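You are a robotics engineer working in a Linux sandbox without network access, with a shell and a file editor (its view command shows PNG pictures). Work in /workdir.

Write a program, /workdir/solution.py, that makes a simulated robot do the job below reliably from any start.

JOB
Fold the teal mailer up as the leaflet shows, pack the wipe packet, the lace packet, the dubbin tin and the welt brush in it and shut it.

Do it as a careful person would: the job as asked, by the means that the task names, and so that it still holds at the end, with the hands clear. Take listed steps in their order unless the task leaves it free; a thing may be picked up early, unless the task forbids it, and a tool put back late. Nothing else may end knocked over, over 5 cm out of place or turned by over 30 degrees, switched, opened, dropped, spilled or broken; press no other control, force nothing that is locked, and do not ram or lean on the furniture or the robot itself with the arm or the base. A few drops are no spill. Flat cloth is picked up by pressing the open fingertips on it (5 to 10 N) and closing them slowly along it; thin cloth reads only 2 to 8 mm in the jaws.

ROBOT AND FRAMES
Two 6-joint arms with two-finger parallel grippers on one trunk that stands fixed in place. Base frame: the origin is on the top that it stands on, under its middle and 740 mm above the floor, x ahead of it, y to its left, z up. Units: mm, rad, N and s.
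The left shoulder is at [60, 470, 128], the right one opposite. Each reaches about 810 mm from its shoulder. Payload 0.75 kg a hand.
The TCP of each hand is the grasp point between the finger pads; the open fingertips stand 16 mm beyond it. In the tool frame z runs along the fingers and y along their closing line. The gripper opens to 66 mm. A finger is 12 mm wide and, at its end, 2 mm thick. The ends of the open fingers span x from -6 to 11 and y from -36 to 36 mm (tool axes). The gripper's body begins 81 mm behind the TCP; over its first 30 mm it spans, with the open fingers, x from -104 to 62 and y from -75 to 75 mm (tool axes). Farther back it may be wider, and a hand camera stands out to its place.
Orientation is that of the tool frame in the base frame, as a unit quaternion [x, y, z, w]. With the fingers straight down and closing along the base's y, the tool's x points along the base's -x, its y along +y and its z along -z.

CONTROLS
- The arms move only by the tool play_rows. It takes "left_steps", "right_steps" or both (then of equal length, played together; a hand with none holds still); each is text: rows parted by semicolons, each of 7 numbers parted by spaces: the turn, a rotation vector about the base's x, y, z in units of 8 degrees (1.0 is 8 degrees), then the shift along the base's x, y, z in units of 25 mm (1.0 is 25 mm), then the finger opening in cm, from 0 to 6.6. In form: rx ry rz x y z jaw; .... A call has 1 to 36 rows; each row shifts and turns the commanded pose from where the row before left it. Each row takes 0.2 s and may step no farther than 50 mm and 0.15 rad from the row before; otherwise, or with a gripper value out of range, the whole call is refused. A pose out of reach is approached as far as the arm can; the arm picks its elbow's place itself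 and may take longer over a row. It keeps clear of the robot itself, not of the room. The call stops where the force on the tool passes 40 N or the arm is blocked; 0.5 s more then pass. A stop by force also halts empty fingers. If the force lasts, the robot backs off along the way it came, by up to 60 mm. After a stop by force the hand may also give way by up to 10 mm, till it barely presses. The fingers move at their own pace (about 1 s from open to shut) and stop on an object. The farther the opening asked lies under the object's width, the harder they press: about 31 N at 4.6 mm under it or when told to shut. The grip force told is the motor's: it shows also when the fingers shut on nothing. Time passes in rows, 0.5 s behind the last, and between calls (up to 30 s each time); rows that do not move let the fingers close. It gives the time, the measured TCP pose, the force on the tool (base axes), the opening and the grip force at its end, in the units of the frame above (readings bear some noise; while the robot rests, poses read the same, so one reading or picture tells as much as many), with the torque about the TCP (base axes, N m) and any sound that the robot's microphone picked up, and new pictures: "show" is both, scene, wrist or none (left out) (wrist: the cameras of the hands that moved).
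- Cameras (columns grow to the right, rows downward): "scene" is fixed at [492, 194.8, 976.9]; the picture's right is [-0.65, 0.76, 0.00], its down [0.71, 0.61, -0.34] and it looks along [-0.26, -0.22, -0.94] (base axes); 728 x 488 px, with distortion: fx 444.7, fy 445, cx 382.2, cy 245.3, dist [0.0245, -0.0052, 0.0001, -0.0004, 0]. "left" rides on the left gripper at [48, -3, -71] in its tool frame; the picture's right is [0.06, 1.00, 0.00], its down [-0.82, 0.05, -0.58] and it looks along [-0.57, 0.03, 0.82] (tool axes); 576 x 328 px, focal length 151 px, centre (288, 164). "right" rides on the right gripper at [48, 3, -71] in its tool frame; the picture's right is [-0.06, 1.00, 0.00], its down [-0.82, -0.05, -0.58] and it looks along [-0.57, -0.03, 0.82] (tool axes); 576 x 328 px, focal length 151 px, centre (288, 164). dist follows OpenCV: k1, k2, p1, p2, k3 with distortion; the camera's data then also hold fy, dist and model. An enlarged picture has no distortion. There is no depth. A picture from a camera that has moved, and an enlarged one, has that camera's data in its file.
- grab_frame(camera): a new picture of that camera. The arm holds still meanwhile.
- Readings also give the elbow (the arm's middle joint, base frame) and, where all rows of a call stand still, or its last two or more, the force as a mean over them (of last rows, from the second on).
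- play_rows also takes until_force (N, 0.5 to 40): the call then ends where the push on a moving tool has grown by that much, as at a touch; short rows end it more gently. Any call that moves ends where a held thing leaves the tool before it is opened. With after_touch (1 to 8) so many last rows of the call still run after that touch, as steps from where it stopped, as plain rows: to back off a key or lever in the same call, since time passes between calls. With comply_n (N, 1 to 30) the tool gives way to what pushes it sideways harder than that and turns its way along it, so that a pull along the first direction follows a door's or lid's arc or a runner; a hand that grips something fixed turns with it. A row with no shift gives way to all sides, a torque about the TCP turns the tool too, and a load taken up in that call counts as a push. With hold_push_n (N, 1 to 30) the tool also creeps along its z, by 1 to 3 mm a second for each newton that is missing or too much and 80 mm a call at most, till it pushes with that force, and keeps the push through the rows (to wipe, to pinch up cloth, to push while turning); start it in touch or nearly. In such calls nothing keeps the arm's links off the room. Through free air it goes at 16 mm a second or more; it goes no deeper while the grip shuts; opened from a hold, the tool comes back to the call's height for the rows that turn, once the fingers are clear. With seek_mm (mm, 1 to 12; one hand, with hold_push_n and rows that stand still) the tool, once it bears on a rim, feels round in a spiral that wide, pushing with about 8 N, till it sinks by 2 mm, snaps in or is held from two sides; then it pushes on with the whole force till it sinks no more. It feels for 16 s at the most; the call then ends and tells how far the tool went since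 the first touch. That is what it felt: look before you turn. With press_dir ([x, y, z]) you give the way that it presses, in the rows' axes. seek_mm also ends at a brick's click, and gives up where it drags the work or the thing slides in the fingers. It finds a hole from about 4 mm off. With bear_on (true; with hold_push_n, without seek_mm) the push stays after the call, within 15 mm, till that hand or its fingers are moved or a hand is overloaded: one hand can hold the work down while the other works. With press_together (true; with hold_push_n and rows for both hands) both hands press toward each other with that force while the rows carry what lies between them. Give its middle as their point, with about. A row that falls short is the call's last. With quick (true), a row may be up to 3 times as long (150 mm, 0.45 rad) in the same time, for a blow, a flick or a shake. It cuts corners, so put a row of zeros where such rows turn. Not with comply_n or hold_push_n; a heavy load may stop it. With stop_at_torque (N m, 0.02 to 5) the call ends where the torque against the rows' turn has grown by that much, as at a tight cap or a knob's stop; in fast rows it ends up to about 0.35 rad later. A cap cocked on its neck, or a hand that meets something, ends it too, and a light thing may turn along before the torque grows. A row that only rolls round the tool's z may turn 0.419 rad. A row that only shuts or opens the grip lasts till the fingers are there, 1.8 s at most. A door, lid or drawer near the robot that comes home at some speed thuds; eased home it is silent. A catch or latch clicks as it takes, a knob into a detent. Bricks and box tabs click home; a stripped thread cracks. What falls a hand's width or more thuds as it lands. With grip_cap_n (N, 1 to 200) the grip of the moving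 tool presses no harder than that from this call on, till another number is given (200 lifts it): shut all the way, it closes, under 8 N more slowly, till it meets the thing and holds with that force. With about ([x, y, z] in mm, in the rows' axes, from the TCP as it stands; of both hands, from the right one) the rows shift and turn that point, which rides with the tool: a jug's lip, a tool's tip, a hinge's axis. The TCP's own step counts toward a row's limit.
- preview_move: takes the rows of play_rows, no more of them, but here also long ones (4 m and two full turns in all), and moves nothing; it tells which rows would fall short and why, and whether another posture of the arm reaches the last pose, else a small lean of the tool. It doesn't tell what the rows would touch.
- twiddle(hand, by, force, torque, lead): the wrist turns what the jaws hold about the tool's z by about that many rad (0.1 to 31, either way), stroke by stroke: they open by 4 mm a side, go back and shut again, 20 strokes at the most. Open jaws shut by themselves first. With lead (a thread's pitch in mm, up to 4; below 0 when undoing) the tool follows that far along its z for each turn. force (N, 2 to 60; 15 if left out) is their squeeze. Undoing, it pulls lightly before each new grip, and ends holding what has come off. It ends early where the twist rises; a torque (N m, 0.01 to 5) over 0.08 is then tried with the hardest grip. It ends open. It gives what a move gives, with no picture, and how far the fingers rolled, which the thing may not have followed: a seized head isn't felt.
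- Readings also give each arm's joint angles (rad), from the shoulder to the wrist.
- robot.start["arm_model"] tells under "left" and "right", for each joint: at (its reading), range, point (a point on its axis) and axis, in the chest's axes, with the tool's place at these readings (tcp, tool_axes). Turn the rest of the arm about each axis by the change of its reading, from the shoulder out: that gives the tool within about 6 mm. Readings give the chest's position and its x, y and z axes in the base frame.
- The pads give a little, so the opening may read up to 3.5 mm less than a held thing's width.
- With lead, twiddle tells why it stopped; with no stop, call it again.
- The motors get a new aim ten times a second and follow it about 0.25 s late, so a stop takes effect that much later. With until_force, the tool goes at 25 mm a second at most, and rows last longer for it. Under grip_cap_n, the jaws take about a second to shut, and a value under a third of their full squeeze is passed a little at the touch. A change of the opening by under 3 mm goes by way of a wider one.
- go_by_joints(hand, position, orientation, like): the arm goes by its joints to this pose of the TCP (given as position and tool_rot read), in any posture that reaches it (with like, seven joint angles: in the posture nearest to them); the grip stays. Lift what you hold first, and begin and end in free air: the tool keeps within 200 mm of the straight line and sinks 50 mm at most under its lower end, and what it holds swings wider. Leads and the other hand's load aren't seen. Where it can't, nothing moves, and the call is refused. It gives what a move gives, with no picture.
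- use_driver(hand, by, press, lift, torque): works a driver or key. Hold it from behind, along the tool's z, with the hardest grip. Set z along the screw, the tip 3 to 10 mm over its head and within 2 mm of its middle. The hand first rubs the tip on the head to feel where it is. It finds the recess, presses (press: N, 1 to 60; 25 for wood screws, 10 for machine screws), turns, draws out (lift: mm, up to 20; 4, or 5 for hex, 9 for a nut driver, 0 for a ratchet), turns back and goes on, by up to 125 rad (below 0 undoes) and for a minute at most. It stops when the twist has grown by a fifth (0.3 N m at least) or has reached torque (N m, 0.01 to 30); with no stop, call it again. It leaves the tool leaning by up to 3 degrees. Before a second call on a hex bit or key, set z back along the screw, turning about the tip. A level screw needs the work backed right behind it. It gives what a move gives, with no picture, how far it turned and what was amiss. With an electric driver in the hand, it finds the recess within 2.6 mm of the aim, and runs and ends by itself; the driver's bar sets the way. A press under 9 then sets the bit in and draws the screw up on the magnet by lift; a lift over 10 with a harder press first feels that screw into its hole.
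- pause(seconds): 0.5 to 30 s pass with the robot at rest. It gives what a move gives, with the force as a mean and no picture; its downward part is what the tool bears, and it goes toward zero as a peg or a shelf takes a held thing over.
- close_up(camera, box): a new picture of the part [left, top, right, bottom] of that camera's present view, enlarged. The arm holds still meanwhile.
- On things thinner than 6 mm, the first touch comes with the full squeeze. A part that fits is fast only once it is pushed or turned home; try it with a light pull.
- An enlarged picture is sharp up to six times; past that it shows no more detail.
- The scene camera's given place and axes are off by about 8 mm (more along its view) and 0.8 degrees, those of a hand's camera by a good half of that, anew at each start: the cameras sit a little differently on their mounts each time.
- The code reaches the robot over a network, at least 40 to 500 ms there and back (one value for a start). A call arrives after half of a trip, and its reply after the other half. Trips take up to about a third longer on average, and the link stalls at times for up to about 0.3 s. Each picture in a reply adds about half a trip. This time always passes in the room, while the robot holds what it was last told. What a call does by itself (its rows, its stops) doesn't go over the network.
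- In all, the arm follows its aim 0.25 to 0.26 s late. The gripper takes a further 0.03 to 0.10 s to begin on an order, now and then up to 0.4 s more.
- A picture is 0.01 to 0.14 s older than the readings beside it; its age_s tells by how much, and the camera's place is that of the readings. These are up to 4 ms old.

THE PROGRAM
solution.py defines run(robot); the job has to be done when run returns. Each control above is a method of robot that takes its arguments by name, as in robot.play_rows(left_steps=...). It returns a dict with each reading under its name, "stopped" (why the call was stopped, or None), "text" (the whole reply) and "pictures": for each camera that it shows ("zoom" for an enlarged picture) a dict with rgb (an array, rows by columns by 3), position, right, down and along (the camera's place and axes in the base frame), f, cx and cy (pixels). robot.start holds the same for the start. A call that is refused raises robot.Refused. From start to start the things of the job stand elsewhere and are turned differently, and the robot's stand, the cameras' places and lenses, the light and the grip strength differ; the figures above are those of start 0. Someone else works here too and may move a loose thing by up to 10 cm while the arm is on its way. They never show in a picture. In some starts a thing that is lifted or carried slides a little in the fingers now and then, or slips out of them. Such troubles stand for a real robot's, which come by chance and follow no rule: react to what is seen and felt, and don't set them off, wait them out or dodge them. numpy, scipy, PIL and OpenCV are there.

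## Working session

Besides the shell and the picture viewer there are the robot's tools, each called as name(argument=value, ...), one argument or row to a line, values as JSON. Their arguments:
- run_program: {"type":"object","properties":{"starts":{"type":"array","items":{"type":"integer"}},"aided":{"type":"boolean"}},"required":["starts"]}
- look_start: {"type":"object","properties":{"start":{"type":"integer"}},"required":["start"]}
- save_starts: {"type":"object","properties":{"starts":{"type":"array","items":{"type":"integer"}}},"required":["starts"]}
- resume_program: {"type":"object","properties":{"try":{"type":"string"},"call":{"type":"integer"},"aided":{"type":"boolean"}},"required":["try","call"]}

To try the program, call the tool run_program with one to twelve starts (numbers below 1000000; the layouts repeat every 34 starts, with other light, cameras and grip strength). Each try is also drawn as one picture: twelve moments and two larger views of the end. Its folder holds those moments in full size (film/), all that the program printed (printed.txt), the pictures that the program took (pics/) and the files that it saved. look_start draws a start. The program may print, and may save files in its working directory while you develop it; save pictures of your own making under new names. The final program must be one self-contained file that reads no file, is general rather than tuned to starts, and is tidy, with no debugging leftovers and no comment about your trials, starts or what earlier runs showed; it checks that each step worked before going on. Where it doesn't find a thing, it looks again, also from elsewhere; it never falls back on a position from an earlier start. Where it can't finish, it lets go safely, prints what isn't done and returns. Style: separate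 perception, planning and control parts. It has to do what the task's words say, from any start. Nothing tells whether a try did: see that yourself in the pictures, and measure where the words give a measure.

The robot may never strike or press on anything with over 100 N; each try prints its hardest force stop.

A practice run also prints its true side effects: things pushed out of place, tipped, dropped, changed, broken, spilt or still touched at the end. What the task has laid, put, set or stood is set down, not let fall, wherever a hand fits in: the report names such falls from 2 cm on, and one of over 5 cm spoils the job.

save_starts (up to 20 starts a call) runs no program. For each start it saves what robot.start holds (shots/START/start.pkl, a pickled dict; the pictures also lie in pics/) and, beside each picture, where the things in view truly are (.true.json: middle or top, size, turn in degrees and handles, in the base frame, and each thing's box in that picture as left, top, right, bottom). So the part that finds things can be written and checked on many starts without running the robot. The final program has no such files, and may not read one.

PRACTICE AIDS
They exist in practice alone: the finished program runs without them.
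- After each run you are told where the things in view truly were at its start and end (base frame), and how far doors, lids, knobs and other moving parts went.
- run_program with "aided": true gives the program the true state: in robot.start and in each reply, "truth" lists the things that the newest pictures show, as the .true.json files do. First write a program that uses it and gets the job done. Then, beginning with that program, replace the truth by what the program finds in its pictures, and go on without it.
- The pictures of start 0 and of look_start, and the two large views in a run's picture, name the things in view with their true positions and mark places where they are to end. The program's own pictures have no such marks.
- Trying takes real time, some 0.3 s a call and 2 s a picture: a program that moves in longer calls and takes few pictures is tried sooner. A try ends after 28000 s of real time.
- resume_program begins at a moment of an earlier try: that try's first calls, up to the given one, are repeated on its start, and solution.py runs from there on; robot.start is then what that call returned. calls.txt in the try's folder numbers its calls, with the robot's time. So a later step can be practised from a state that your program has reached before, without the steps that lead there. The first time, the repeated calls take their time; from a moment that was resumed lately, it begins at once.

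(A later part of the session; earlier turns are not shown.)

```bash
cd /workdir; cat src/6_planning.py; cat src/5_control.py
```

```text
# ======================================================================================
# Planning: where the hands go
#
# Ways are written in the mailer's frame for the left hand; placed() mirrors them for the right.
# A crease springs back to about 0.57 * (its largest angle - 12 degrees), so all are bent too far.
# ======================================================================================

FOLDING_PLACE = planar(220, 0, 0)  # both hands reach all panels
RAISING_PLACE = planar(336, 0, -0.04)  # the lid, which lay under the robot's mast, rises clear of it
ROLLING_PLACE = planar(230, 0, 0)
SHUTTING_PLACE = planar(172, 0, 0)  # the wrists can bend far enough to pinch the wings
OFF_LID = -0.2 * EX  # added to the fingers' direction, it leans a hand away from the open lid


def at(tip, z, y, jaw=0.0, finger=0, close=None, **more):
    """The way that puts the fingertips at `tip`, or with finger = +-1 one of them; the jaws may then `close` further."""
    offset = finger * (jaw / 2 + 1)
    return Way(tool_at(tip, z, np.asarray(y, float), offset), jaw if close is None else close, finger=offset, **more)


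def placed(way, side, place):
    mirror = np.diag([1.0, side, 1, 1])
    T = None if way.pose is None else place @ mirror @ way.pose @ mirror
    return replace(way, pose=T, push=(place @ mirror)[:3, :3] @ way.push, finger=way.finger * side)


def tipped(way, pivot, axis, angle):
    """The way that tips the held mailer by `angle` degrees about a line on the table."""
    return Way(pose(3 * UP) @ hinged(pivot, axis, np.radians(angle)) @ way.pose)


def slant(heading, dip):
    """Tool z and y for fingers that dip below the level: inward from the side at heading 0, from the front at 90."""
    level = np.array([-sind(heading), -cosd(heading), 0])
    return level * cosd(dip) - UP * sind(dip), -level * sind(dip) - UP * cosd(dip)


def vantage(place, side):
    """Clear of the mailer at that place, which the hand's camera sees from there."""
    return placed(at((np.clip(place[0, 3] + 20, 200, 360), 250, 190), (-0.1, -0.45, -1), EY, 66, swing=True), side, np.eye(4))


def outlook(x, y):
    """High over a place on the table, for both hands."""
    return {side: [placed(at((x, y, 200), -UP, EY, 66, swing=True), side, np.eye(4))] for side in SIDES}


def calibration_ways(place):
    """Varied poses from which each hand's camera sees the flat blank."""
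    middle = pose([np.clip(place[0, 3], 220, 300), place[1, 3] / 2, 110])
    for x, y, forward, inward, roll in (
        (0, 150, 0, 0.3, -40), (50, 150, -0.7, 0.3, 0), (-60, 130, -0.3, 0.6, -100), (-20, 170, -0.9, 0.9, -130),
        (40, 130, 0.1, 0.2, 60), (0, 170, -0.2, 1.0, 110), (-90, 140, 0, 0.4, -10), (70, 140, 0.5, 0.3, -70),
    ):
        T = tool_at([x, y, 0], [forward, -inward, -1], EY) @ planar(0, 0, np.radians(roll))
        yield {side: placed(Way(T, 66, swing=True), side, middle) for side in SIDES}


def pinning(X, Y, lean, force, y=-EX, jaw=50):
    """Set both fingertips on the flat card and press it to the table."""

    def above(height, **more):
        return at((X, Y, height), (*lean, -1), y, jaw, **more)

    return [above(110, swing=True), above(15), above(5, speed=25), above(5, push=-force * UP, rows=3)]


def nip_back_ear(angle, height=0, force=0, shut=False, **more):
    """One fingertip on the back ear's crease, the other at its edge, tilted about the first by `angle`."""
    span = 61.4
    width = span - (3 + angle / 20 if angle else 0)
    along, into = EY * cosd(angle - 2.15) + UP * sind(angle - 2.15), EY * sind(angle - 2.15) - UP * cosd(angle - 2.15)
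    close = 46 if shut else 66 if angle else span
    return at((-86, EAR - 4.5 + (span - width) / 2, CARD + height), into, along, width, -1, close, push=-force * UP, **more)


def behind_back_ear(angle, radius, force=0, **more):
    point, normal = outside("back ear+", {"back ear+": angle}, -86, EAR + radius)
    return at(point + 2 * normal, *slant(25, np.interp(angle, [60, 160], [45, 75])), 38, 1, push=-force * normal, **more)


def back_ear_sweep(rest):
    """The approach to an ear that stands at the angle `rest`, and the way on: under its edge, over to flat, and back."""
    under = max(9, rest - 14)
    approach = [behind_back_ear(under + 36, 110, swing=True), behind_back_ear(under, 66)]
    over = [behind_back_ear(under + 2, 46, speed=30)]
    over += [behind_back_ear(a, np.interp(a, [20, 60], [46, 42]), 1.5) for a in np.linspace(under + 9, 172, 12)]
    flat = behind_back_ear(172, 42, 10, rows=2)
    back = [behind_back_ear(*p, speed=80) for p in ((168, 42, 1), (145, 44, 0.5), (120, 52), (105, 66), (100, 100))]
    return approach, over + [flat, flat] + back


def on_back_ear(back, lean, jaw, height=40, **more):
    """Jaws round the folded back ear, `height` from its crease, the fingers leaning forward by `lean` degrees."""
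    point, normal = outside("back ear+", {"back": back, "back ear+": 93}, BACK - 32, EAR + height)
    return at(point - normal * CARD / 2, (sind(lean), 0, -cosd(lean)), EY, jaw, **more)


def raising_back_wall(back, jaw=0, height=40, **more):
    """The pinched back ear as a lever: pushed round the crease while the floor is pinned, and then straight down."""
    round_crease = np.array([sind(back + 51), 0, cosd(back + 51)]) * np.interp(back, [0, 12, 60], [0, 6, 4.5])
    push = (round_crease if back <= 62 else np.array([1.5, 0, -8])) * (jaw == 0)
    return on_back_ear(back, 55 - 0.93 * back, jaw, height, push=push, **more)


def behind_front_wall(angle, radius, force=0, jaw=38, **more):
    point, normal = outside("front", {"front": angle}, FRONT + radius, 45)
    return at(point + normal, *slant(55, np.interp(angle, [60, 160], [42, 48])), jaw, 1, push=-force * normal, **more)


def front_wall_start():
    """Bend the front wall, whose edge lies between the open jaws, just enough for it to stay up a little."""
    up = [behind_front_wall(a, 49, 3.5, 66) for a in (20, 32, 44, 56)]
    return up + [behind_front_wall(*p, jaw=66) for p in ((40, 50, 1), (24, 56), (20, 80), (35, 110))]


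def front_wall_sweep(rest):
    """The approach to the wall that stands at the angle `rest`, the way over to nearly flat, and the way back."""
    under = max(8, rest - 14)
    approach = [behind_front_wall(under + 32, 110, swing=True), behind_front_wall(under, 70)]
    over = [behind_front_wall(under + 1, 50, speed=30)]
    for a in np.linspace(under + 12, 168, 16):
        over.append(behind_front_wall(a, np.interp(a, [20, 50], [50, 46]), np.interp(a, [135, 150], [3.5, 6])))
    back = [behind_front_wall(*p, speed=60) for p in ((165, 46, 3), (140, 46, 2), (115, 50, 1), (98, 58), (90, 75), (85, 95))]
    return approach, over, back


def on_front_wall(angle, radius, jaw, Y=22, **more):
    """Jaws round the raised front wall, their tips `radius` from its crease."""
    tip = (FRONT + radius * cosd(angle), Y + 0.35 * (radius - 42), CARD / 2 + radius * sind(angle))
    return at(tip, (-cosd(angle), -0.35, -sind(angle)), -EX, jaw, **more)


def front_ear_sweep(front):
    def behind(angle, force=0, lift=0, **more):
        point, normal = outside("front ear+", {"front": front, "front ear+": angle}, FRONT + 38, EAR + 44)
        return at(point + 6 * normal + lift * UP, -UP - 0.2 * normal, -EX, push=-force * normal, **more)

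    over = [behind(a, 1.2, speed=60) for a in np.linspace(-45, 178, 12)]
    flat = behind(178, 3.5, rows=2)
    back = [behind(a, 1.2 * max(0, a - 90) / 90, speed=80) for a in np.linspace(170, 80, 7)]
    return [behind(-65, lift=60, swing=True), behind(-65)] + over + [flat, flat] + back + [behind(80, lift=60)]


def behind_side(outer, top, inner, radius, force=0, dip=44, **more):
    """Shut fingers against the inner wall, `radius` from its crease."""
    point, normal = outside("inner+", {"outer+": outer, "top+": top, "inner+": inner}, 8, INNER + radius)
    z, y = slant(12, dip)
    return at(point + 4 * normal, z, np.cross(z, y), push=-force * normal, **more)


def side_sweep():
    """Stand the side up, then push near its top, which so creases before the inner wall's crease does."""
    return [behind_side(*p) for p in (
        (15, 2, 2, 45, 1.5, 41), (28, 3, 3, 45, 1.5, 35), (42, 3, 3, 44, 1.5, 29), (56, 4, 4, 38, 1.5, 25),
        (70, 4, 4, 28, 1.5, 22), (82, 4, 4, 26, 1.5, 22), (88, 6, 4, 26, 3, 24), (89, 15, 9, 26, 4.5, 30),
        (89, 30, 10, 26, 4.5, 38), (89, 45, 10, 26, 4.5, 46), (89, 60, 10, 26, 4.5, 54), (89, 75, 10, 26, 4.5, 62),
        (89, 90, 10, 26, 4.5, 68), (89, 90, 10, 26, 4.5, 68), (86, 84, 10, 28, 0, 68), (78, 75, 10, 32, 0, 65),
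        (62, 60, 6, 40, 0, 55), (52, 52, 4, 55, 0, 50), (42, 42, 2, 90, 0, 50),
    )]


def rolling_side():
    """Open fingers, one on the outer wall and one on the inner, that roll the side in and end astride it."""

    def inner_wall(outer, top, inner):
        point, normal = outside("inner+", {"outer+": outer, "top+": top, "inner+": inner}, 0, INNER + 44)
        return point + 1.2 * normal, normal

    def raising(outer, top, dip, force=0, **more):
        point, normal = inner_wall(outer, top, 4)
        z, y = slant(0, dip)
        return at(point, z + OFF_LID, y, 66, -1, push=-force * normal, **more)

    def astride(top, inner, force, **more):
        point = inner_wall(89, top, inner)[0]
        width = OUTER + 3.5 - point[1]
        drop = np.clip(point[2] - 38, 1, np.sqrt(max(68**2 - width**2, 1)))
        z, y = slant(0, np.degrees(np.arctan2(width, drop)))
        return at(point, z + OFF_LID, y, np.hypot(width, drop) - 2, -1, push=-force * UP, **more)

    ready = [Way(pose(60 * UP) @ raising(15, 45, 38).pose, 66, swing=True), raising(15, 45, 38), raising(30, 45, 31)]
    roll = [raising(outer, 47, dip, force) for outer, dip, force in ((45, 27, 0.5), (60, 27, 1), (75, 29, 1.5), (88, 35, 2))]
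    roll += [astride(*p) for p in ((62, 4, 2), (76, 5, 3), (88, 8, 3.5))]
    roll += [astride(*p, rows=2) for p in ((88, 8, 3.5), (90, 20, 3.5), (90, 32, 3.5), (90, 45, 3.5), (88, 60, 2), (84, 76, 0), (80, 88, -2))]
    return ready, roll


def on_side_wall(jaw, height=30, X=0, **more):
    return at((X, EAR, height), -UP + OFF_LID, EY, jaw, **more)


def pinching(name, angles, X, Y, heading, jaw, back=0, **more):
    """Jaws round a flap at the blank's point (X, Y), come in from its side edge at `heading`, or `back` mm short of it."""
    T = fold(angles)[INDEX[name]]
    z = T[:3, :3] @ [cosd(heading), -sind(heading), 0]
    return at(put(T, [X, Y, CARD / 2]) - back * z, z, T[:3, 2], jaw, **more)


def on_tuck(angles, tuck, jaw=0, back=0, **more):
    return pinching("tuck", dict(angles, tuck=tuck), TUCK - 24, 63, 50, jaw, back, **more)


def beside_tuck(angles):
    return pinching("tuck", angles, TUCK - 24, 97, 35, 44, swing=True)


def beside_wing(angles):
    return pinching("wing+", angles, LID - 70, WING + 66, 26, 44, swing=True)


def on_wing(angles, wing, lid, jaw=0, back=0, down=0, **more):
    angles = dict(angles, **{"wing+": wing, "lid": lid})
    return pinching("wing+", angles, LID - 76, WING + 33, 39, jaw, back, push=-down * UP, **more)


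def backstop():
    """Set the fingertips on the table behind the back wall, so that the box cannot slide away."""

    def behind(*tip, **more):
        return at(tip, (0.6, -1, -1), EX, **more)

    return ([behind(-85, 125, 90, swing=True), behind(-79, 80, 30), behind(-74, 62, 17)],
            [behind(-68, 62, 9, speed=30), behind(-67, 62, 6, speed=20), behind(-67, 62, 6, push=-9 * UP, rows=3)])


def beside_side_wall():
    """Shut fingers that keep the box from sliding toward them."""

    def beside(Y, height, **more):
        return at((0, Y, height), (-0.25, -1.3, -1), EY, **more)

    return [beside(170, 100, swing=True), beside(120, 45), beside(OUTER + 3, 38, speed=30)]


def astride_tuck(angles, lid, tuck, back=0, **more):
    """One fingertip on the lid and one on the tuck flap, beyond the lid's middle."""
    angles = dict(angles, lid=lid, tuck=tuck)
    on_lid, on_flap = (point + 1.5 * normal for point, normal in (
        outside("lid", angles, TUCK + 22, -50), outside("tuck", angles, TUCK - 30, -50)))
    across = unit(on_flap - on_lid)
    z = unit(np.cross(EY, across) - 0.4 * EY)
    return at(on_lid - back * z, z, across, min(66, np.linalg.norm(on_flap - on_lid) - 2), -1, **more)


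def pressing_lid(angles, lid, force=0, height=0, dip=90, jaw=56, **more):
    """One fingertip on the lid; the other passes in front of the front wall."""
    point = outside("lid", dict(angles, lid=lid), TUCK + 22, -50)[0]
    z, y = slant(90, dip)
    return at(point + (1.5 + height) * UP, z - 0.4 * EY, y, jaw, -1, push=-force * UP, **more)


# ======================================================================================
# Planning: the things
# ======================================================================================

STACKS = (planar(-6, -30, 0), planar(-6, 30, 0))  # in the box, clear of the wings and the tuck flap
GRIP = tool_at((0, 0, 4), (-sind(15), 0, -cosd(15)), EY)  # in a thing's frame; it leans away from the open lid
HAND_OUTLINE = put(GRIP, [(x, y, -90) for x in (-22, 22) for y in (-76, 0, 76)] + [(60, 0, -85), (-110, -24, -120), (-110, 24, -120)])
INSIDE = np.array([56, 91])  # half the box's inner length and width
ON_EDGE = 30  # a thing that is higher than this stands on its edge
CARRY_HEIGHT, HOVER_HEIGHT, OVER_BOX = 30, 70, 95
MAST, OPEN_LID = (60, 60), (140, 160)  # up to which x, and how far to either side, each is in the hand's way


def gap(points, polygon):
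    """How far the nearest of some points lies outside a convex polygon."""
    hull = cv2.convexHull(polygon[:, :2].astype(np.float32))
    return min(-cv2.pointPolygonTest(hull, (float(x), float(y)), True) for x, y, *_ in points)


def working_areas(place):
    """Convex areas that the blank sweeps from where it lies, and in which the hands work low."""
    parts = [[(x, y, 0) for x in xs for y in (-half, half)] for xs, half in (((-61, 61), 226), ((-120, 120), 150), ((-290, -120), 139))]
    way = [blend(place, FOLDING_PLACE, t) for t in np.linspace(0, 1, 5)]
    areas = [np.r_[put(a, part), put(b, part)] for a, b in zip(way, way[1:]) for part in parts]
    areas += [np.r_[put(FOLDING_PLACE, part), put(RAISING_PLACE, part)] for part in parts]
    hands = [[(x, y, 0) for x in xs for y in (-half, half)] for xs, half in (((-35, 60), 270), ((-210, 150), 215))]
    return areas + [put(FOLDING_PLACE, part) for part in hands]


def room_around(thing, areas):
    corners = thing.outline()
    rim = np.concatenate([np.linspace(a, b, 3, endpoint=False) for a, b in zip(corners, np.roll(corners, 1, 0))])
    return min(gap(rim, area) for area in areas)


def packing_place(thing, packed):
    """The place for a thing, in the mailer's frame, on the lower of the stacks that the packed things make."""

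    def top(stack):
        outline = thing.moved(stack).outline(3)
        below = [other for other in packed if min(room_around(other, [outline]), gap([other.place[:3, 3]], outline)) < 0]
< truncated lines 294-456 >
...st])
    axes = np.array([-side * UP, waist[:, 1], waist[:, 1], -side * forearm[:, 0], rolled[:, 1], -side * bent[:, 0]])
    return pose(wrist + R[:, 2] * WRIST, R), points, axes


def solve_joints(side, T, near):
    """The joint angles nearest to `near` that give the tool pose T, or None where it is too far."""
    wrist = T[:3, 3] - T[:3, 2] * WRIST - shoulder(side)
    span = np.linalg.norm(wrist)
    if span > UPPER_ARM + FOREARM - 0.5:
        return None
    heading, rise = np.arctan2(wrist[1], wrist[0]), np.arctan2(wrist[2], np.hypot(*wrist[:2]))
    upper = rise + np.arccos((UPPER_ARM**2 + span**2 - FOREARM**2) / (2 * UPPER_ARM * span))
    lower = rise - np.arccos((FOREARM**2 + span**2 - UPPER_ARM**2) / (2 * FOREARM * span))
    W = (turn(UP, heading) @ turn(EY, -lower)).T @ T[:3, :3] @ FLANGE.T
    postures = []
    for s in (1, -1):
        roll, twirl = np.arctan2(s * W[1, 0], -s * W[2, 0]), np.arctan2(s * W[0, 1], s * W[0, 2])
        bend = s * np.arccos(np.clip(W[0, 0], -1, 1))
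        q = np.array([-side * heading, ELBOW_BEND - upper, np.pi / 2 - ELBOW_BEND + upper - lower, -side * roll, bend, -side * twirl])
        q[[3, 5]] += 2 * np.pi * np.round((near - q)[[3, 5]] / (2 * np.pi))
        postures.append(q)
    return min(postures, key=lambda q: np.abs(q - near) @ [1, 1, 1, 1, 3, 1])


def tool_at(tip, z, y, finger=0.0):
    """The tool pose that puts the point `finger` mm along y from between the fingertips at `tip`."""
    R = frame(z, y)
    return pose(np.asarray(tip, float) - R @ (TIP + finger * EY), R)


@dataclass
class Way:
    """One goal of a hand; what is None stays as it is."""

    pose: np.ndarray = None
    jaw: float = None
    push: np.ndarray = (0, 0, 0)  # the force that the hand is to exert there
    finger: float = 0.0  # where along the tool's y that force acts
    speed: float = None
    swing: bool = False  # straight through the joints' angles, not through space
    rows: int = 0  # the least number of rows; if given, the jaws go gradually too


class Arm:
    """One arm: its readings, its calibration, and what it has been told."""

    def __init__(self, side, reply):
        self.side, self.name = side, HAND[side]
        self.errors = np.zeros(len(ERROR_SIGMA))
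        self.read(reply)
        self.rest_here()
        self.jaw = min(self.width, 66)
        self.mount = inverse(self.reading) @ told_pose(reply["pictures"][self.name])

    def read(self, reply):
        self.reading = pose(reply[self.name + "_position"], Rotation.from_quat(reply[self.name + "_tool_rot"]).as_matrix())
        self.q = np.delete(np.array(reply[self.name + "_joint angles"], float), 2)
        finer = solve_joints(self.side, self.reading, self.q)
        if finer is not None and np.abs(finer - self.q).max() < 0.02:
            self.q = finer
        self.width = reply[self.name + "_gripper_width"]

    def rest_here(self):
        """Take the measured pose for the commanded one, as the robot does after a stop."""
        self.command, self.goal = self.reading, self.true()
        self.aim = self.loaded = self.q
        self.lead, self.trim, self.push = np.zeros(6), np.zeros(6), np.zeros(4)
        self.adrift = True  # rows then count from a pose that is only roughly known

    def foot(self, errors):
        origin = pose(shoulder(self.side) * [1, 1, 0])
        return origin @ twist(errors[6:12]) @ inverse(origin)

    def true(self, q=None, errors=None):
        """Where the tool truly is at these joint readings."""
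        errors = self.errors if errors is None else errors
        return self.foot(errors) @ chain(self.side, (self.q if q is None else q) + errors[:6])[0]

    def camera(self, q=None, errors=None):
        errors = self.errors if errors is None else errors
        return self.true(q, errors) @ self.mount @ twist(errors[12:])

    def tip(self):
        return put(self.true(), TIP)

    def lag(self):
        return put(self.goal, TIP) - self.tip()

    def miss(self):
        tips = TIP + np.outer([0.5, -0.5], EY) * self.jaw
        return np.linalg.norm(put(self.true(), tips) - put(self.goal, tips), axis=1).max()

    def posture(self, T, near=EASY, give=0.0):
        """The joint readings at which the tool truly has the pose T, or None; its roll may fall short by `give`."""
        q = solve_joints(self.side, inverse(self.foot(self.errors)) @ T, near)
        if q is not None:
            q = q - self.errors[:6]
            q[5] = np.clip(np.clip(q[5], LOWEST[5] + 0.02, HIGHEST[5] - 0.02), q[5] - give, q[5] + give)
            elbow = shoulder(self.side)[1] * self.side - UPPER_ARM * np.cos(q[1] - ELBOW_BEND) * np.sin(q[0])
            if (q > LOWEST).all() and (q < HIGHEST).all() and elbow < ELBOW_ROOM:
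                return q
        return None

    def reach(self, T, near=EASY):
        q = self.posture(T, near, 0.15)
        if q is None:
            raise Trouble(f"the {self.name} hand cannot reach {np.round(T[:3, 3])}")
        return q

    def path(self, start, q0, end, swing):
        """The joint angles as a function of the fraction of the way."""
        if swing:
            q1 = self.reach(end)
            return lambda t: q0 + (q1 - q0) * t
        guides = [q0]
        for t in np.arange(1, 9) / 8:
            guides.append(self.reach(blend(start, end, t), guides[-1]))
        return lambda t: self.reach(blend(start, end, t), guides[round(t * 8)])

    def command_for(self, q, push, jaw):
        """Command the pose at which the soft joints stand at q against gravity, friction and the push.

        Returns the step from the previous command, in the units of a row.
        """
        T, points, axes = chain(self.side, q)
        loaded = q + np.cross(axes, put(T, TIP + push[3] * EY) - points) @ push[:3] / 1000 / STIFFNESS

        def leverage(arm):
            return -np.cross(axes, arm)[:, 2]

        sag = (leverage(points[3] - points) * [0, 22, 27, 0, 0, 0] + leverage(points[2] - points) * [0, 28, 0, 0, 0, 0]) / 1e6
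        sag += leverage(T[:3, 2]) * [0, 3, 4, 9, 2, 0] / 1e3
        self.lead = np.clip(self.lead + (loaded - self.loaded) / 0.0015, -1, 1)
        before, self.command = self.command, chain(self.side, loaded - sag + self.trim + self.lead * PLAY)[0]
        self.aim, self.loaded, self.push, self.jaw, self.goal = q, loaded, push, jaw, self.true(q)
        spin = rotvec(self.command[:3, :3] @ before[:3, :3].T)
        return np.r_[np.degrees(spin) / 8, (self.command[:3, 3] - before[:3, 3]) / 25]


class Rig:
    """Both arms and the cameras."""

    def __init__(self, robot):
        self.robot = robot
        self.arm = {side: Arm(side, robot.start) for side in SIDES}
        self.lens = {name: View(picture) for name, picture in robot.start["pictures"].items()}
        self.scene_correction = np.eye(4)
        self.clicks = 0

    def take(self, reply):
        for arm in self.arm.values():
            arm.read(reply)
        self.clicks += str(reply.get("heard", "")).count("click")
        return reply

    def wait(self, seconds):
        self.take(self.robot.pause(seconds=seconds))

    def view(self, side=None, points=None):
        """A picture by a hand's camera, or by the scene camera; if points are given, enlarged to just hold them."""
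        name = HAND.get(side, "scene")
        lens = self.lens[name]
        camera = self.arm[side].camera() if side else self.scene_correction @ lens.pose
        if points is None:
            picture = self.robot.grab_frame(camera=name)["pictures"][name]
        else:
            pixels = np.clip(lens.project(points, camera)[0], 0, lens.size)
            half = max(np.ptp(pixels, axis=0) / lens.size) / 2
            half = np.clip(half, 0.1, 0.48) * lens.size
            middle = np.clip((pixels.min(0) + pixels.max(0)) / 2, half, lens.size - half)
            box = [int(v) for v in np.r_[middle - half, middle + half]]
            picture = self.robot.close_up(camera=name, box=box)["pictures"]["zoom"]
        correction = camera @ inverse(self.arm[side].reading @ self.arm[side].mount) if side else self.scene_correction
        return View(picture, correction, lens.table)

    def anchor(self, side, command, like):
        """Give an arm its commanded pose outright, which it reaches by its joints; tells whether it got there."""
        position, orientation = command[:3, 3].tolist(), Rotation.from_matrix(command[:3, :3]).as_quat().tolist()
        try:
            reply = self.robot.go_by_joints(hand=HAND[side], position=position, orientation=orientation, like=np.insert(like, 2, 0).tolist())
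        except self.robot.Refused as refusal:
            self.give_up(str(refusal))
        return not self.take(reply)["stopped"]

    def take_up(self, commands, moving):
        """Restore the commanded poses of both arms, which any stop wipes out; a hand that holds the work goes first."""
        for _ in range(4):
            if all(self.anchor(side, commands[side], self.arm[side].q) for side in sorted(SIDES, key=lambda side: side in moving)):
                return
        self.give_up("the arms keep being stopped")

    def give_up(self, why):
        for arm in self.arm.values():
            arm.rest_here()
        raise Trouble(why)

    def jump(self, side, q):
        """Send an arm to these joint angles, even through its wrist's stretched posture."""
        arm = self.arm[side]
        arm.trim = np.zeros(6)
        arm.command_for(q, np.zeros(4), arm.jaw)
        if not self.anchor(side, arm.command, q):
            self.give_up(f"the {arm.name} arm was stopped on its way")
        arm.adrift = False

    def move(self, ways, speed=150, spin=0.65, hold=0, **options):
        """Lead each hand through its list of ways, the lists in step; `hold` rows of rest follow."""
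        for side, (first, *_) in ways.items():
            if first.swing:
                arm = self.arm[side]
                q = arm.reach(first.pose)
                if arm.adrift or q[4] * arm.aim[4] < 0.1:
                    self.jump(side, q)
        last = {side: (self.arm[side].goal, self.arm[side].aim, self.arm[side].push, self.arm[side].jaw) for side in ways}
        rows = {side: [] for side in ways}
        for i in range(max(map(len, ways.values()))):
            legs, count = {}, 1
            for side, sequence in ways.items():
                way, arm = sequence[min(i, len(sequence) - 1)], self.arm[side]
                start, q0, push0, jaw0 = last[side]
                end, jaw = start if way.pose is None else way.pose, jaw0 if way.jaw is None else way.jaw
                path, push = arm.path(start, q0, end, way.swing), np.r_[way.push, way.finger]
                if way.swing:
                    arm.trim = arm.trim * 0.4
                poses = [chain(side, path(t))[0] for t in np.linspace(0, 1, 9)]
                steps = [inverse(a) @ b for a, b in zip(poses, poses[1:])]
                seconds = 8 * max(max(np.linalg.norm(s[:3, 3]) / (way.speed or speed), np.linalg.norm(rotvec(s[:3, :3])) / spin) for s in steps)
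                count = max(count, way.rows, int(np.ceil(seconds / 0.2 - 1e-6)))
                legs[side] = (path, push0, push, jaw0 if way.rows else jaw, jaw)
                last[side] = (end, path(1), push, jaw)
            for side, (path, push0, push, jaw0, jaw) in legs.items():
                rows[side] += [(path(t), push0 + (push - push0) * t, jaw0 + (jaw - jaw0) * t) for t in np.arange(1, count + 1) / count]
        self.play({side: r + r[-1:] * hold for side, r in rows.items()}, **options)

    def play(self, rows, **options):
        """Play rows of (joint angles, push, jaw opening); raises Trouble if the robot stops short."""
        commands = [{side: arm.command for side, arm in self.arm.items()}]
        text = {side: [] for side in rows}
        for row in zip(*rows.values()):
            steps = {side: self.arm[side].command_for(*goal) for side, goal in zip(rows, row)}
            parts = 1 + int(max(max(np.linalg.norm(s[:3]) / 1.05, np.linalg.norm(s[3:]) / 1.95) for s in steps.values()))
            for side, step in steps.items():
                jaw = np.clip(self.arm[side].jaw / 10, 0, 6.6)
                text[side] += [" ".join(f"{v:.4f}" for v in (*step / parts, jaw))] * parts
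            before = commands[-1]
            commands += [{side: blend(before[side], arm.command, (i + 1) / parts) for side, arm in self.arm.items()} for i in range(parts)]
        done = 0
        while done < len(commands) - 1:
            call = {HAND[side] + "_steps": ";".join(lines[done:done + 36]) for side, lines in text.items()}
            reply = self.take(self.robot.play_rows(**call, **options, show="none"))
            lost = re.search(r"row (\d+) \((\w+) hand\): the held thing left", reply["stopped"] or "")
            short = [str(reply[key]) for key in reply if "out of reach" in key]
            if lost and any(arm.name == lost[2] and arm.jaw > 0 for arm in self.arm.values()):
                done += int(lost[1])  # card has only slid along fingers that were not meant to hold it
                self.take_up(commands[done], rows)
            elif reply["stopped"] or short:
                self.give_up(reply["stopped"] or short[0])
            else:
                done += 36

    def settle(self, sides, within=0.7):
        """In free air: work the joints through their friction until the fingertips stand where they should."""
        for _ in range(4):
            off = [self.arm[side] for side in sides if self.arm[side].miss() > within]
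            if not off:
                return
            for arm in off:
                error = arm.aim - arm.q
                far, along = np.abs(error) > 0.0007, arm.lead * np.sign(error) > 0.9
                arm.trim = arm.trim + np.clip(error, -0.015, 0.015) * far * np.where(along, 1, 0.3)
                arm.lead = np.where(far, np.sign(error), arm.lead)
            self.play({arm.side: [(arm.aim, arm.push, arm.jaw)] for arm in off})

    def follow(self, side, ways, within=3.0, tries=3, down=None):
        """Lead the fingertips through the ways against a load that is learnt from how far they trail.

        Only the arm's soft directions need that: round its waist, and upright unless `down` fixes that push.
        """
        arm = self.arm[side]
        for way in ways:
            for _ in range(tries):
                radial = (arm.tip() - shoulder(side)) * [1, 1, 0]
                sideways = np.cross(UP, unit(radial))
                give = radial @ radial / 1000 / STIFFNESS[0]  # mm a newton
                across = np.clip(arm.push[:3] @ sideways + arm.lag() @ sideways / give, -9, 9)
                upward = np.clip(arm.push[2] + 0.7 * arm.lag()[2], -12, 12) if down is None else -down
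                self.move({side: [replace(way, push=across * sideways + upward * UP, rows=2)]})
                if np.hypot(arm.lag() @ sideways, arm.lag()[2] * (down is None)) < within:
                    break
```

```bash
cd /workdir; cat tools/sl; for d in runs/069_* runs/070_* runs/071_* runs/075_* runs/077_* runs/078_* runs/079_*; do echo -n "$d: "; awk '/^STEP 8 /{f=1} /^STEP 9 /{f=0} f' $d/log.txt | grep -E "LOOK" | tail -n +2 | grep -oE "(top|inner)\+=[-0-9]+/[-0-9]+" | tr '\n' ' '; echo -n " || "; awk '/^STEP 10 /{f=1} /^STEP 11 /{f=0} f' $d/log.txt | grep -E "LOOK" | tail -n 1 | grep -oE "(top|inner)-=[-0-9]+/[-0-9]+" | tr '\n' ' '; echo; done
```

```text
#!/bin/sh
# sl RUN START STEP [pattern] [n]: that step's log lines
awk "/^STEP /{p=(\$2==$3)} p" /workdir/runs/$1_start$2/log.txt | grep -E "${4:-.}" | head -${5:-99} | sed 's/ t[0-9]* / /; s/ cpu[0-9]*//' | cut -c1-175
runs/069_start0: top+=38/45 inner+=7/2  || top-=39/42 inner-=4/3 
runs/069_start11: top+=35/40 inner+=7/4  || top-=40/42 inner-=6/7 
runs/069_start16: top+=41/46 inner+=6/2  || top-=46/42 inner-=-4/5 
runs/069_start2: top+=38/43 inner+=4/2  || top-=37/42 inner-=6/2 
runs/069_start23: top+=39/43 inner+=3/2  || top-=39/42 inner-=2/2 
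runs/069_start3: top+=46/45 inner+=-1/2  || top-=47/41 inner-=1/9 
runs/069_start30: top+=43/47 inner+=4/2  || top-=44/41 inner-=-0/6 
runs/069_start31: top+=35/42 inner+=7/2  || top-=38/42 inner-=4/2 
runs/069_start7: top+=43/35 inner+=-4/4  || top-=48/42 inner-=1/9 
runs/069_start8: top+=41/46 inner+=5/2  || top-=39/42 inner-=3/2 
runs/070_start0: top+=44/45 inner+=2/2  || top-=40/41 inner-=4/5 
runs/070_start11: top+=42/45 inner+=4/2  || top-=38/42 inner-=4/2 
runs/070_start13: top+=37/40 inner+=3/2  || top-=47/43 inner-=-1/6 
runs/070_start16: top+=41/47 inner+=6/2  || top-=43/41 inner-=6/9 
runs/070_start2: top+=41/43 inner+=3/3  || top-=37/41 inner-=9/6 
runs/070_start23: top+=40/43 inner+=4/4  || top-=40/42 inner-=3/2 
runs/070_start3: top+=40/43 inner+=4/2  || top-=38/42 inner-=6/4 
runs/070_start31: top+=37/47 inner+=11/2  || top-=46/42 inner-=1/7 
runs/070_start7: top+=44/39 inner+=-4/2  || top-=39/41 inner-=4/3 
runs/070_start8: top+=39/43 inner+=4/2  || top-=39/41 inner-=2/2 
runs/071_start1: top+=38/36 inner+=3/7  || top-=39/42 inner-=4/2 
runs/071_start10: top+=39/46 inner+=7/2  || top-=46/41 inner-=0/8 
runs/071_start12: top+=38/38 inner+=6/8  || top-=41/43 inner-=2/3 
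runs/071_start14: top+=43/46 inner+=4/2  || top-=47/41 inner-=-1/7 
runs/071_start15: top+=39/40 inner+=3/5  || top-=41/42 inner-=6/6 
runs/071_start17: top+=41/45 inner+=1/2  || top-=39/42 inner-=3/2 
runs/071_start3: top+=45/44 inner+=-1/2  || top-=39/42 inner-=6/5 
runs/071_start4: top+=43/45 inner+=0/3  || top-=36/41 inner-=4/2 
runs/071_start5: top+=36/38 inner+=10/10  || top-=37/40 inner-=2/2 
runs/071_start6: top+=39/42 inner+=4/2  || top-=39/41 inner-=2/2 
runs/071_start7: top+=42/36 inner+=-5/2  || top-=39/42 inner-=4/2 
runs/071_start9: top+=39/44 inner+=5/2  || top-=39/41 inner-=3/2 
runs/075_start222: top+=38/46 inner+=8/2  || top-=41/41 inner-=4/6 
runs/075_start223: top+=41/45 inner+=3/2  || top-=38/42 inner-=8/4 
runs/075_start224: top+=39/45 inner+=7/2  || top-=40/42 inner-=3/4 
runs/075_start225: top+=40/45 inner+=4/2  || top-=41/42 inner-=2/2 
runs/075_start226: top+=40/43 inner+=4/2  || top-=40/42 inner-=3/4 
runs/075_start228: top+=42/44 inner+=3/2  || top-=46/41 inner-=1/8 
runs/075_start230: top+=38/40 inner+=3/2  || top-=38/42 inner-=5/2 
runs/075_start231: top+=41/45 inner+=5/2  || top-=40/42 inner-=4/4 
runs/075_start232: top+=42/43 inner+=3/2  || top-=38/42 inner-=4/2 
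runs/075_start233: top+=42/47 inner+=6/2  || top-=47/42 inner-=-3/3 
runs/075_start236: top+=36/39 inner+=3/2  || top-=39/42 inner-=4/2 
runs/075_start237: top+=44/48 inner+=4/2  || top-=40/43 inner-=4/2 
runs/077_start1045: top+=39/41 inner+=2/2  || top-=37/41 inner-=2/2 
runs/077_start300: top+=39/46 inner+=2/2  || top-=39/41 inner-=3/3 
runs/077_start301: top+=36/41 inner+=8/5  || top-=38/41 inner-=4/3 
runs/077_start302: top+=39/43 inner+=3/2  || top-=39/41 inner-=4/5 
runs/077_start303: top+=38/44 inner+=7/2  || top-=40/42 inner-=2/2 
runs/077_start304: top+=42/45 inner+=5/2  || top-=47/43 inner-=-0/5 
runs/077_start305: top+=52/38 inner+=55/11  || top-=46/42 inner-=-1/5 
runs/077_start310: top+=47/47 inner+=-3/2  || top-=37/42 inner-=3/2 
runs/077_start314: top+=39/42 inner+=3/2  || top-=38/40 inner-=3/2 
runs/078_start300: top+=38/47 inner+=2/2  || top-=41/42 inner-=2/2 
runs/078_start301: top+=39/46 inner+=7/2  || top-=39/41 inner-=3/3 
runs/078_start302: top+=47/47 inner+=-0/2  || top-=40/41 inner-=5/5 
runs/078_start303: top+=39/44 inner+=5/2  || top-=47/42 inner-=0/8 
runs/078_start304: top+=41/44 inner+=0/2  || top-=39/41 inner-=4/4 
runs/078_start305: top+=39/42 inner+=3/2  || top-=37/42 inner-=4/2 
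runs/079_start300: top+=39/43 inner+=4/2  || top-=38/41 inner-=4/3 
runs/079_start301: top+=22/22 inner+=-1/1 top+=22/22 inner+=-0/1 top+=32/31 inner+=-2/2 top+=22/31 inner+=9/2  || 
runs/079_start302: top+=51/47 inner+=71/2  || top-=40/41 inner-=4/6 
runs/079_start307: top+=36/37 inner+=1/2  || top-=39/42 inner-=2/2 
```

```bash
cd /workdir; for s in 300 302 307; do tools/sl 079 $s 8 | cut -c1-200; done; tools/sl 078 301 8 | cut -c1-200
```

```text
STEP 8 crease the left side #243 t387
 LOOK19 #246 (217 -8 0) err(-1.9 -2.0 -0.8) agree 0.96 outer+=1/0 top+=-1/0 inner+=-1/-0
 grasp:1639 #251 r(64 -20 46) e(-0 2 2) F(1 1 -1) w40 | (219 -6 2) 1 
 grasp:1640 #252 r(65 -20 46) e(1 2 3) F(1 1 0) w2 | (219 -8 2) 3 
 crease_side:1818 #254 r(53 -22 98) e(-0 -0 0) F(-0 1 -1) w2 | (215 -10 44) 3 9
 crease_side:1819 #259 l(7 236 15) e(-1 -0 1) F(3 -1 -2) w0 | (217 -9 47) 3 10
 crease_side:1820 #260 l(10 212 12) e(2 1 -0) F(-1 3 2) w0 | (219 -10 47) 3 10
 crease_side:1821 #261 r(64 -22 46) e(0 0 3) F(2 5 21) w2 | (219 -11 2) 4  inner+=6 outer+=11 top+=7
 crease_side:1822 #263 l(9 158 138) e(1 2 -0) F(3 -3 -1) w0 inner+=2 outer+=46 top+=43
 LOOK20 #270 (217 -13 3) err(-2.0 -2.3 -0.7) agree 0.87 outer+=47/46 top+=39/43 inner+=4/2
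STEP 8 crease the left side #254 t440
 LOOK20 #257 (213 -8 0) err(-3.8 1.3 0.4) agree 0.97 outer+=2/0 top+=-1/0 inner+=-1/-0
 grasp:1639 #262 r(63 -22 43) e(0 -0 -1) F(4 4 -1) w39 | (217 -9 2) 0 
 grasp:1640 #263 r(63 -22 43) e(0 -0 -0) F(2 3 0) w2 | (217 -10 2) 2 
 crease_side:1818 #268 r(54 -23 98) e(1 -1 -0) F(1 -0 1) w2 | (214 -11 46) 2 10 front=83
 crease_side:1819 #273 l(9 236 15) e(1 -0 1) F(0 -1 -2) w0 | (213 -13 44) 2 10
 crease_side:1820 #274 l(10 212 12) e(2 2 -1) F(-2 4 1) w0 | (216 -15 43) 2 10
 crease_side:1821 #275 r(64 -23 43) e(1 -1 -1) F(3 8 17) w2 | (218 -13 2) 3  front=86 inner+=6 outer+=12 top+=7
 crease_side:1822 #277 l(9 156 138) e(1 0 -1) F(2 -2 -0) w0 | (218 -14 2) 3  inner+=2 outer+=46 top+=47
 LOOK21 #284 (214 -12 3) err(-4.1 1.1 0.4) agree 0.82 outer+=45/46 top+=51/47 inner+=71/2
STEP 8 crease the left side #234 t339
 LOOK19 #237 (210 -7 4) err(-5.0 -0.9 -0.2) agree 0.95 outer+=0/0 top+=-0/0 inner+=0/-0
 grasp:1639 #242 r(65 -22 42) e(-0 -0 -1) F(-2 -2 0) w40 | (215 -6 2) 4 
 grasp:1640 #243 r(67 -21 43) e(1 1 0) F(-2 -1 1) w2 | (216 -8 2) 6 
 crease_side:1818 #247 r(55 -22 99) e(0 -0 1) F(0 1 2) w2 | (211 -10 46) 6 10
 crease_side:1819 #252 l(7 237 15) e(-1 0 1) F(2 -2 -2) w0 | (211 -11 45) 6 10
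 crease_side:1820 #253 l(9 212 12) e(1 1 -1) F(-2 4 0) w0 | (212 -11 45) 6 10
 crease_side:1821 #254 r(66 -24 43) e(1 -2 -0) F(2 4 19) w2 | (216 -12 2) 7  inner+=5 outer+=11 top+=6
 crease_side:1822 #256 l(8 157 141) e(-0 0 2) F(2 -3 -0) w0 inner+=2 outer+=46 top+=37
 LOOK20 #263 (211 -12 7) err(-5.1 -0.3 -0.3) agree 0.93 outer+=47/46 top+=36/37 inner+=1/2
STEP 8 crease the left side #240 t424
 LOOK19 #243 (216 -7 5) err(3.2 1.0 0.8) agree 0.95 outer+=1/0 top+=-1/0 inner+=0/-0
 grasp:1620 #248 r(63 -22 43) e(1 -0 -1) F(3 4 -1) w40 | (213 -8 2) 4 
 grasp:1621 #249 r(63 -23 42) e(0 -1 -1) F(3 4 -0) w2 | (213 -9 2) 6 
 crease_side:1799 #254 r(53 -22 98) e(1 -0 -0) F(2 2 1) w2 | (210 -9 46) 6 10 front=84
 crease_side:1800 #259 l(9 237 13) e(1 0 -1) F(-1 2 -1) w0 | (210 -10 45) 6 10
 crease_side:1801 #260 l(9 212 12) e(1 2 -1) F(-2 5 1) w0 | (213 -12 44) 6 10
 crease_side:1802 #261 r(64 -25 42) e(1 -3 -1) F(2 5 18) w2 | (214 -12 2) 7  inner+=6 outer+=11 top+=6
 crease_side:1803 #263 l(8 156 139) e(0 0 0) F(2 -3 -1) w0 | (214 -13 2) 7  inner+=2 outer+=46 top+=46
 LOOK20 #270 (217 -12 7) err(3.0 1.5 0.2) agree 0.94 outer+=47/46 top+=39/46 inner+=7/2
```

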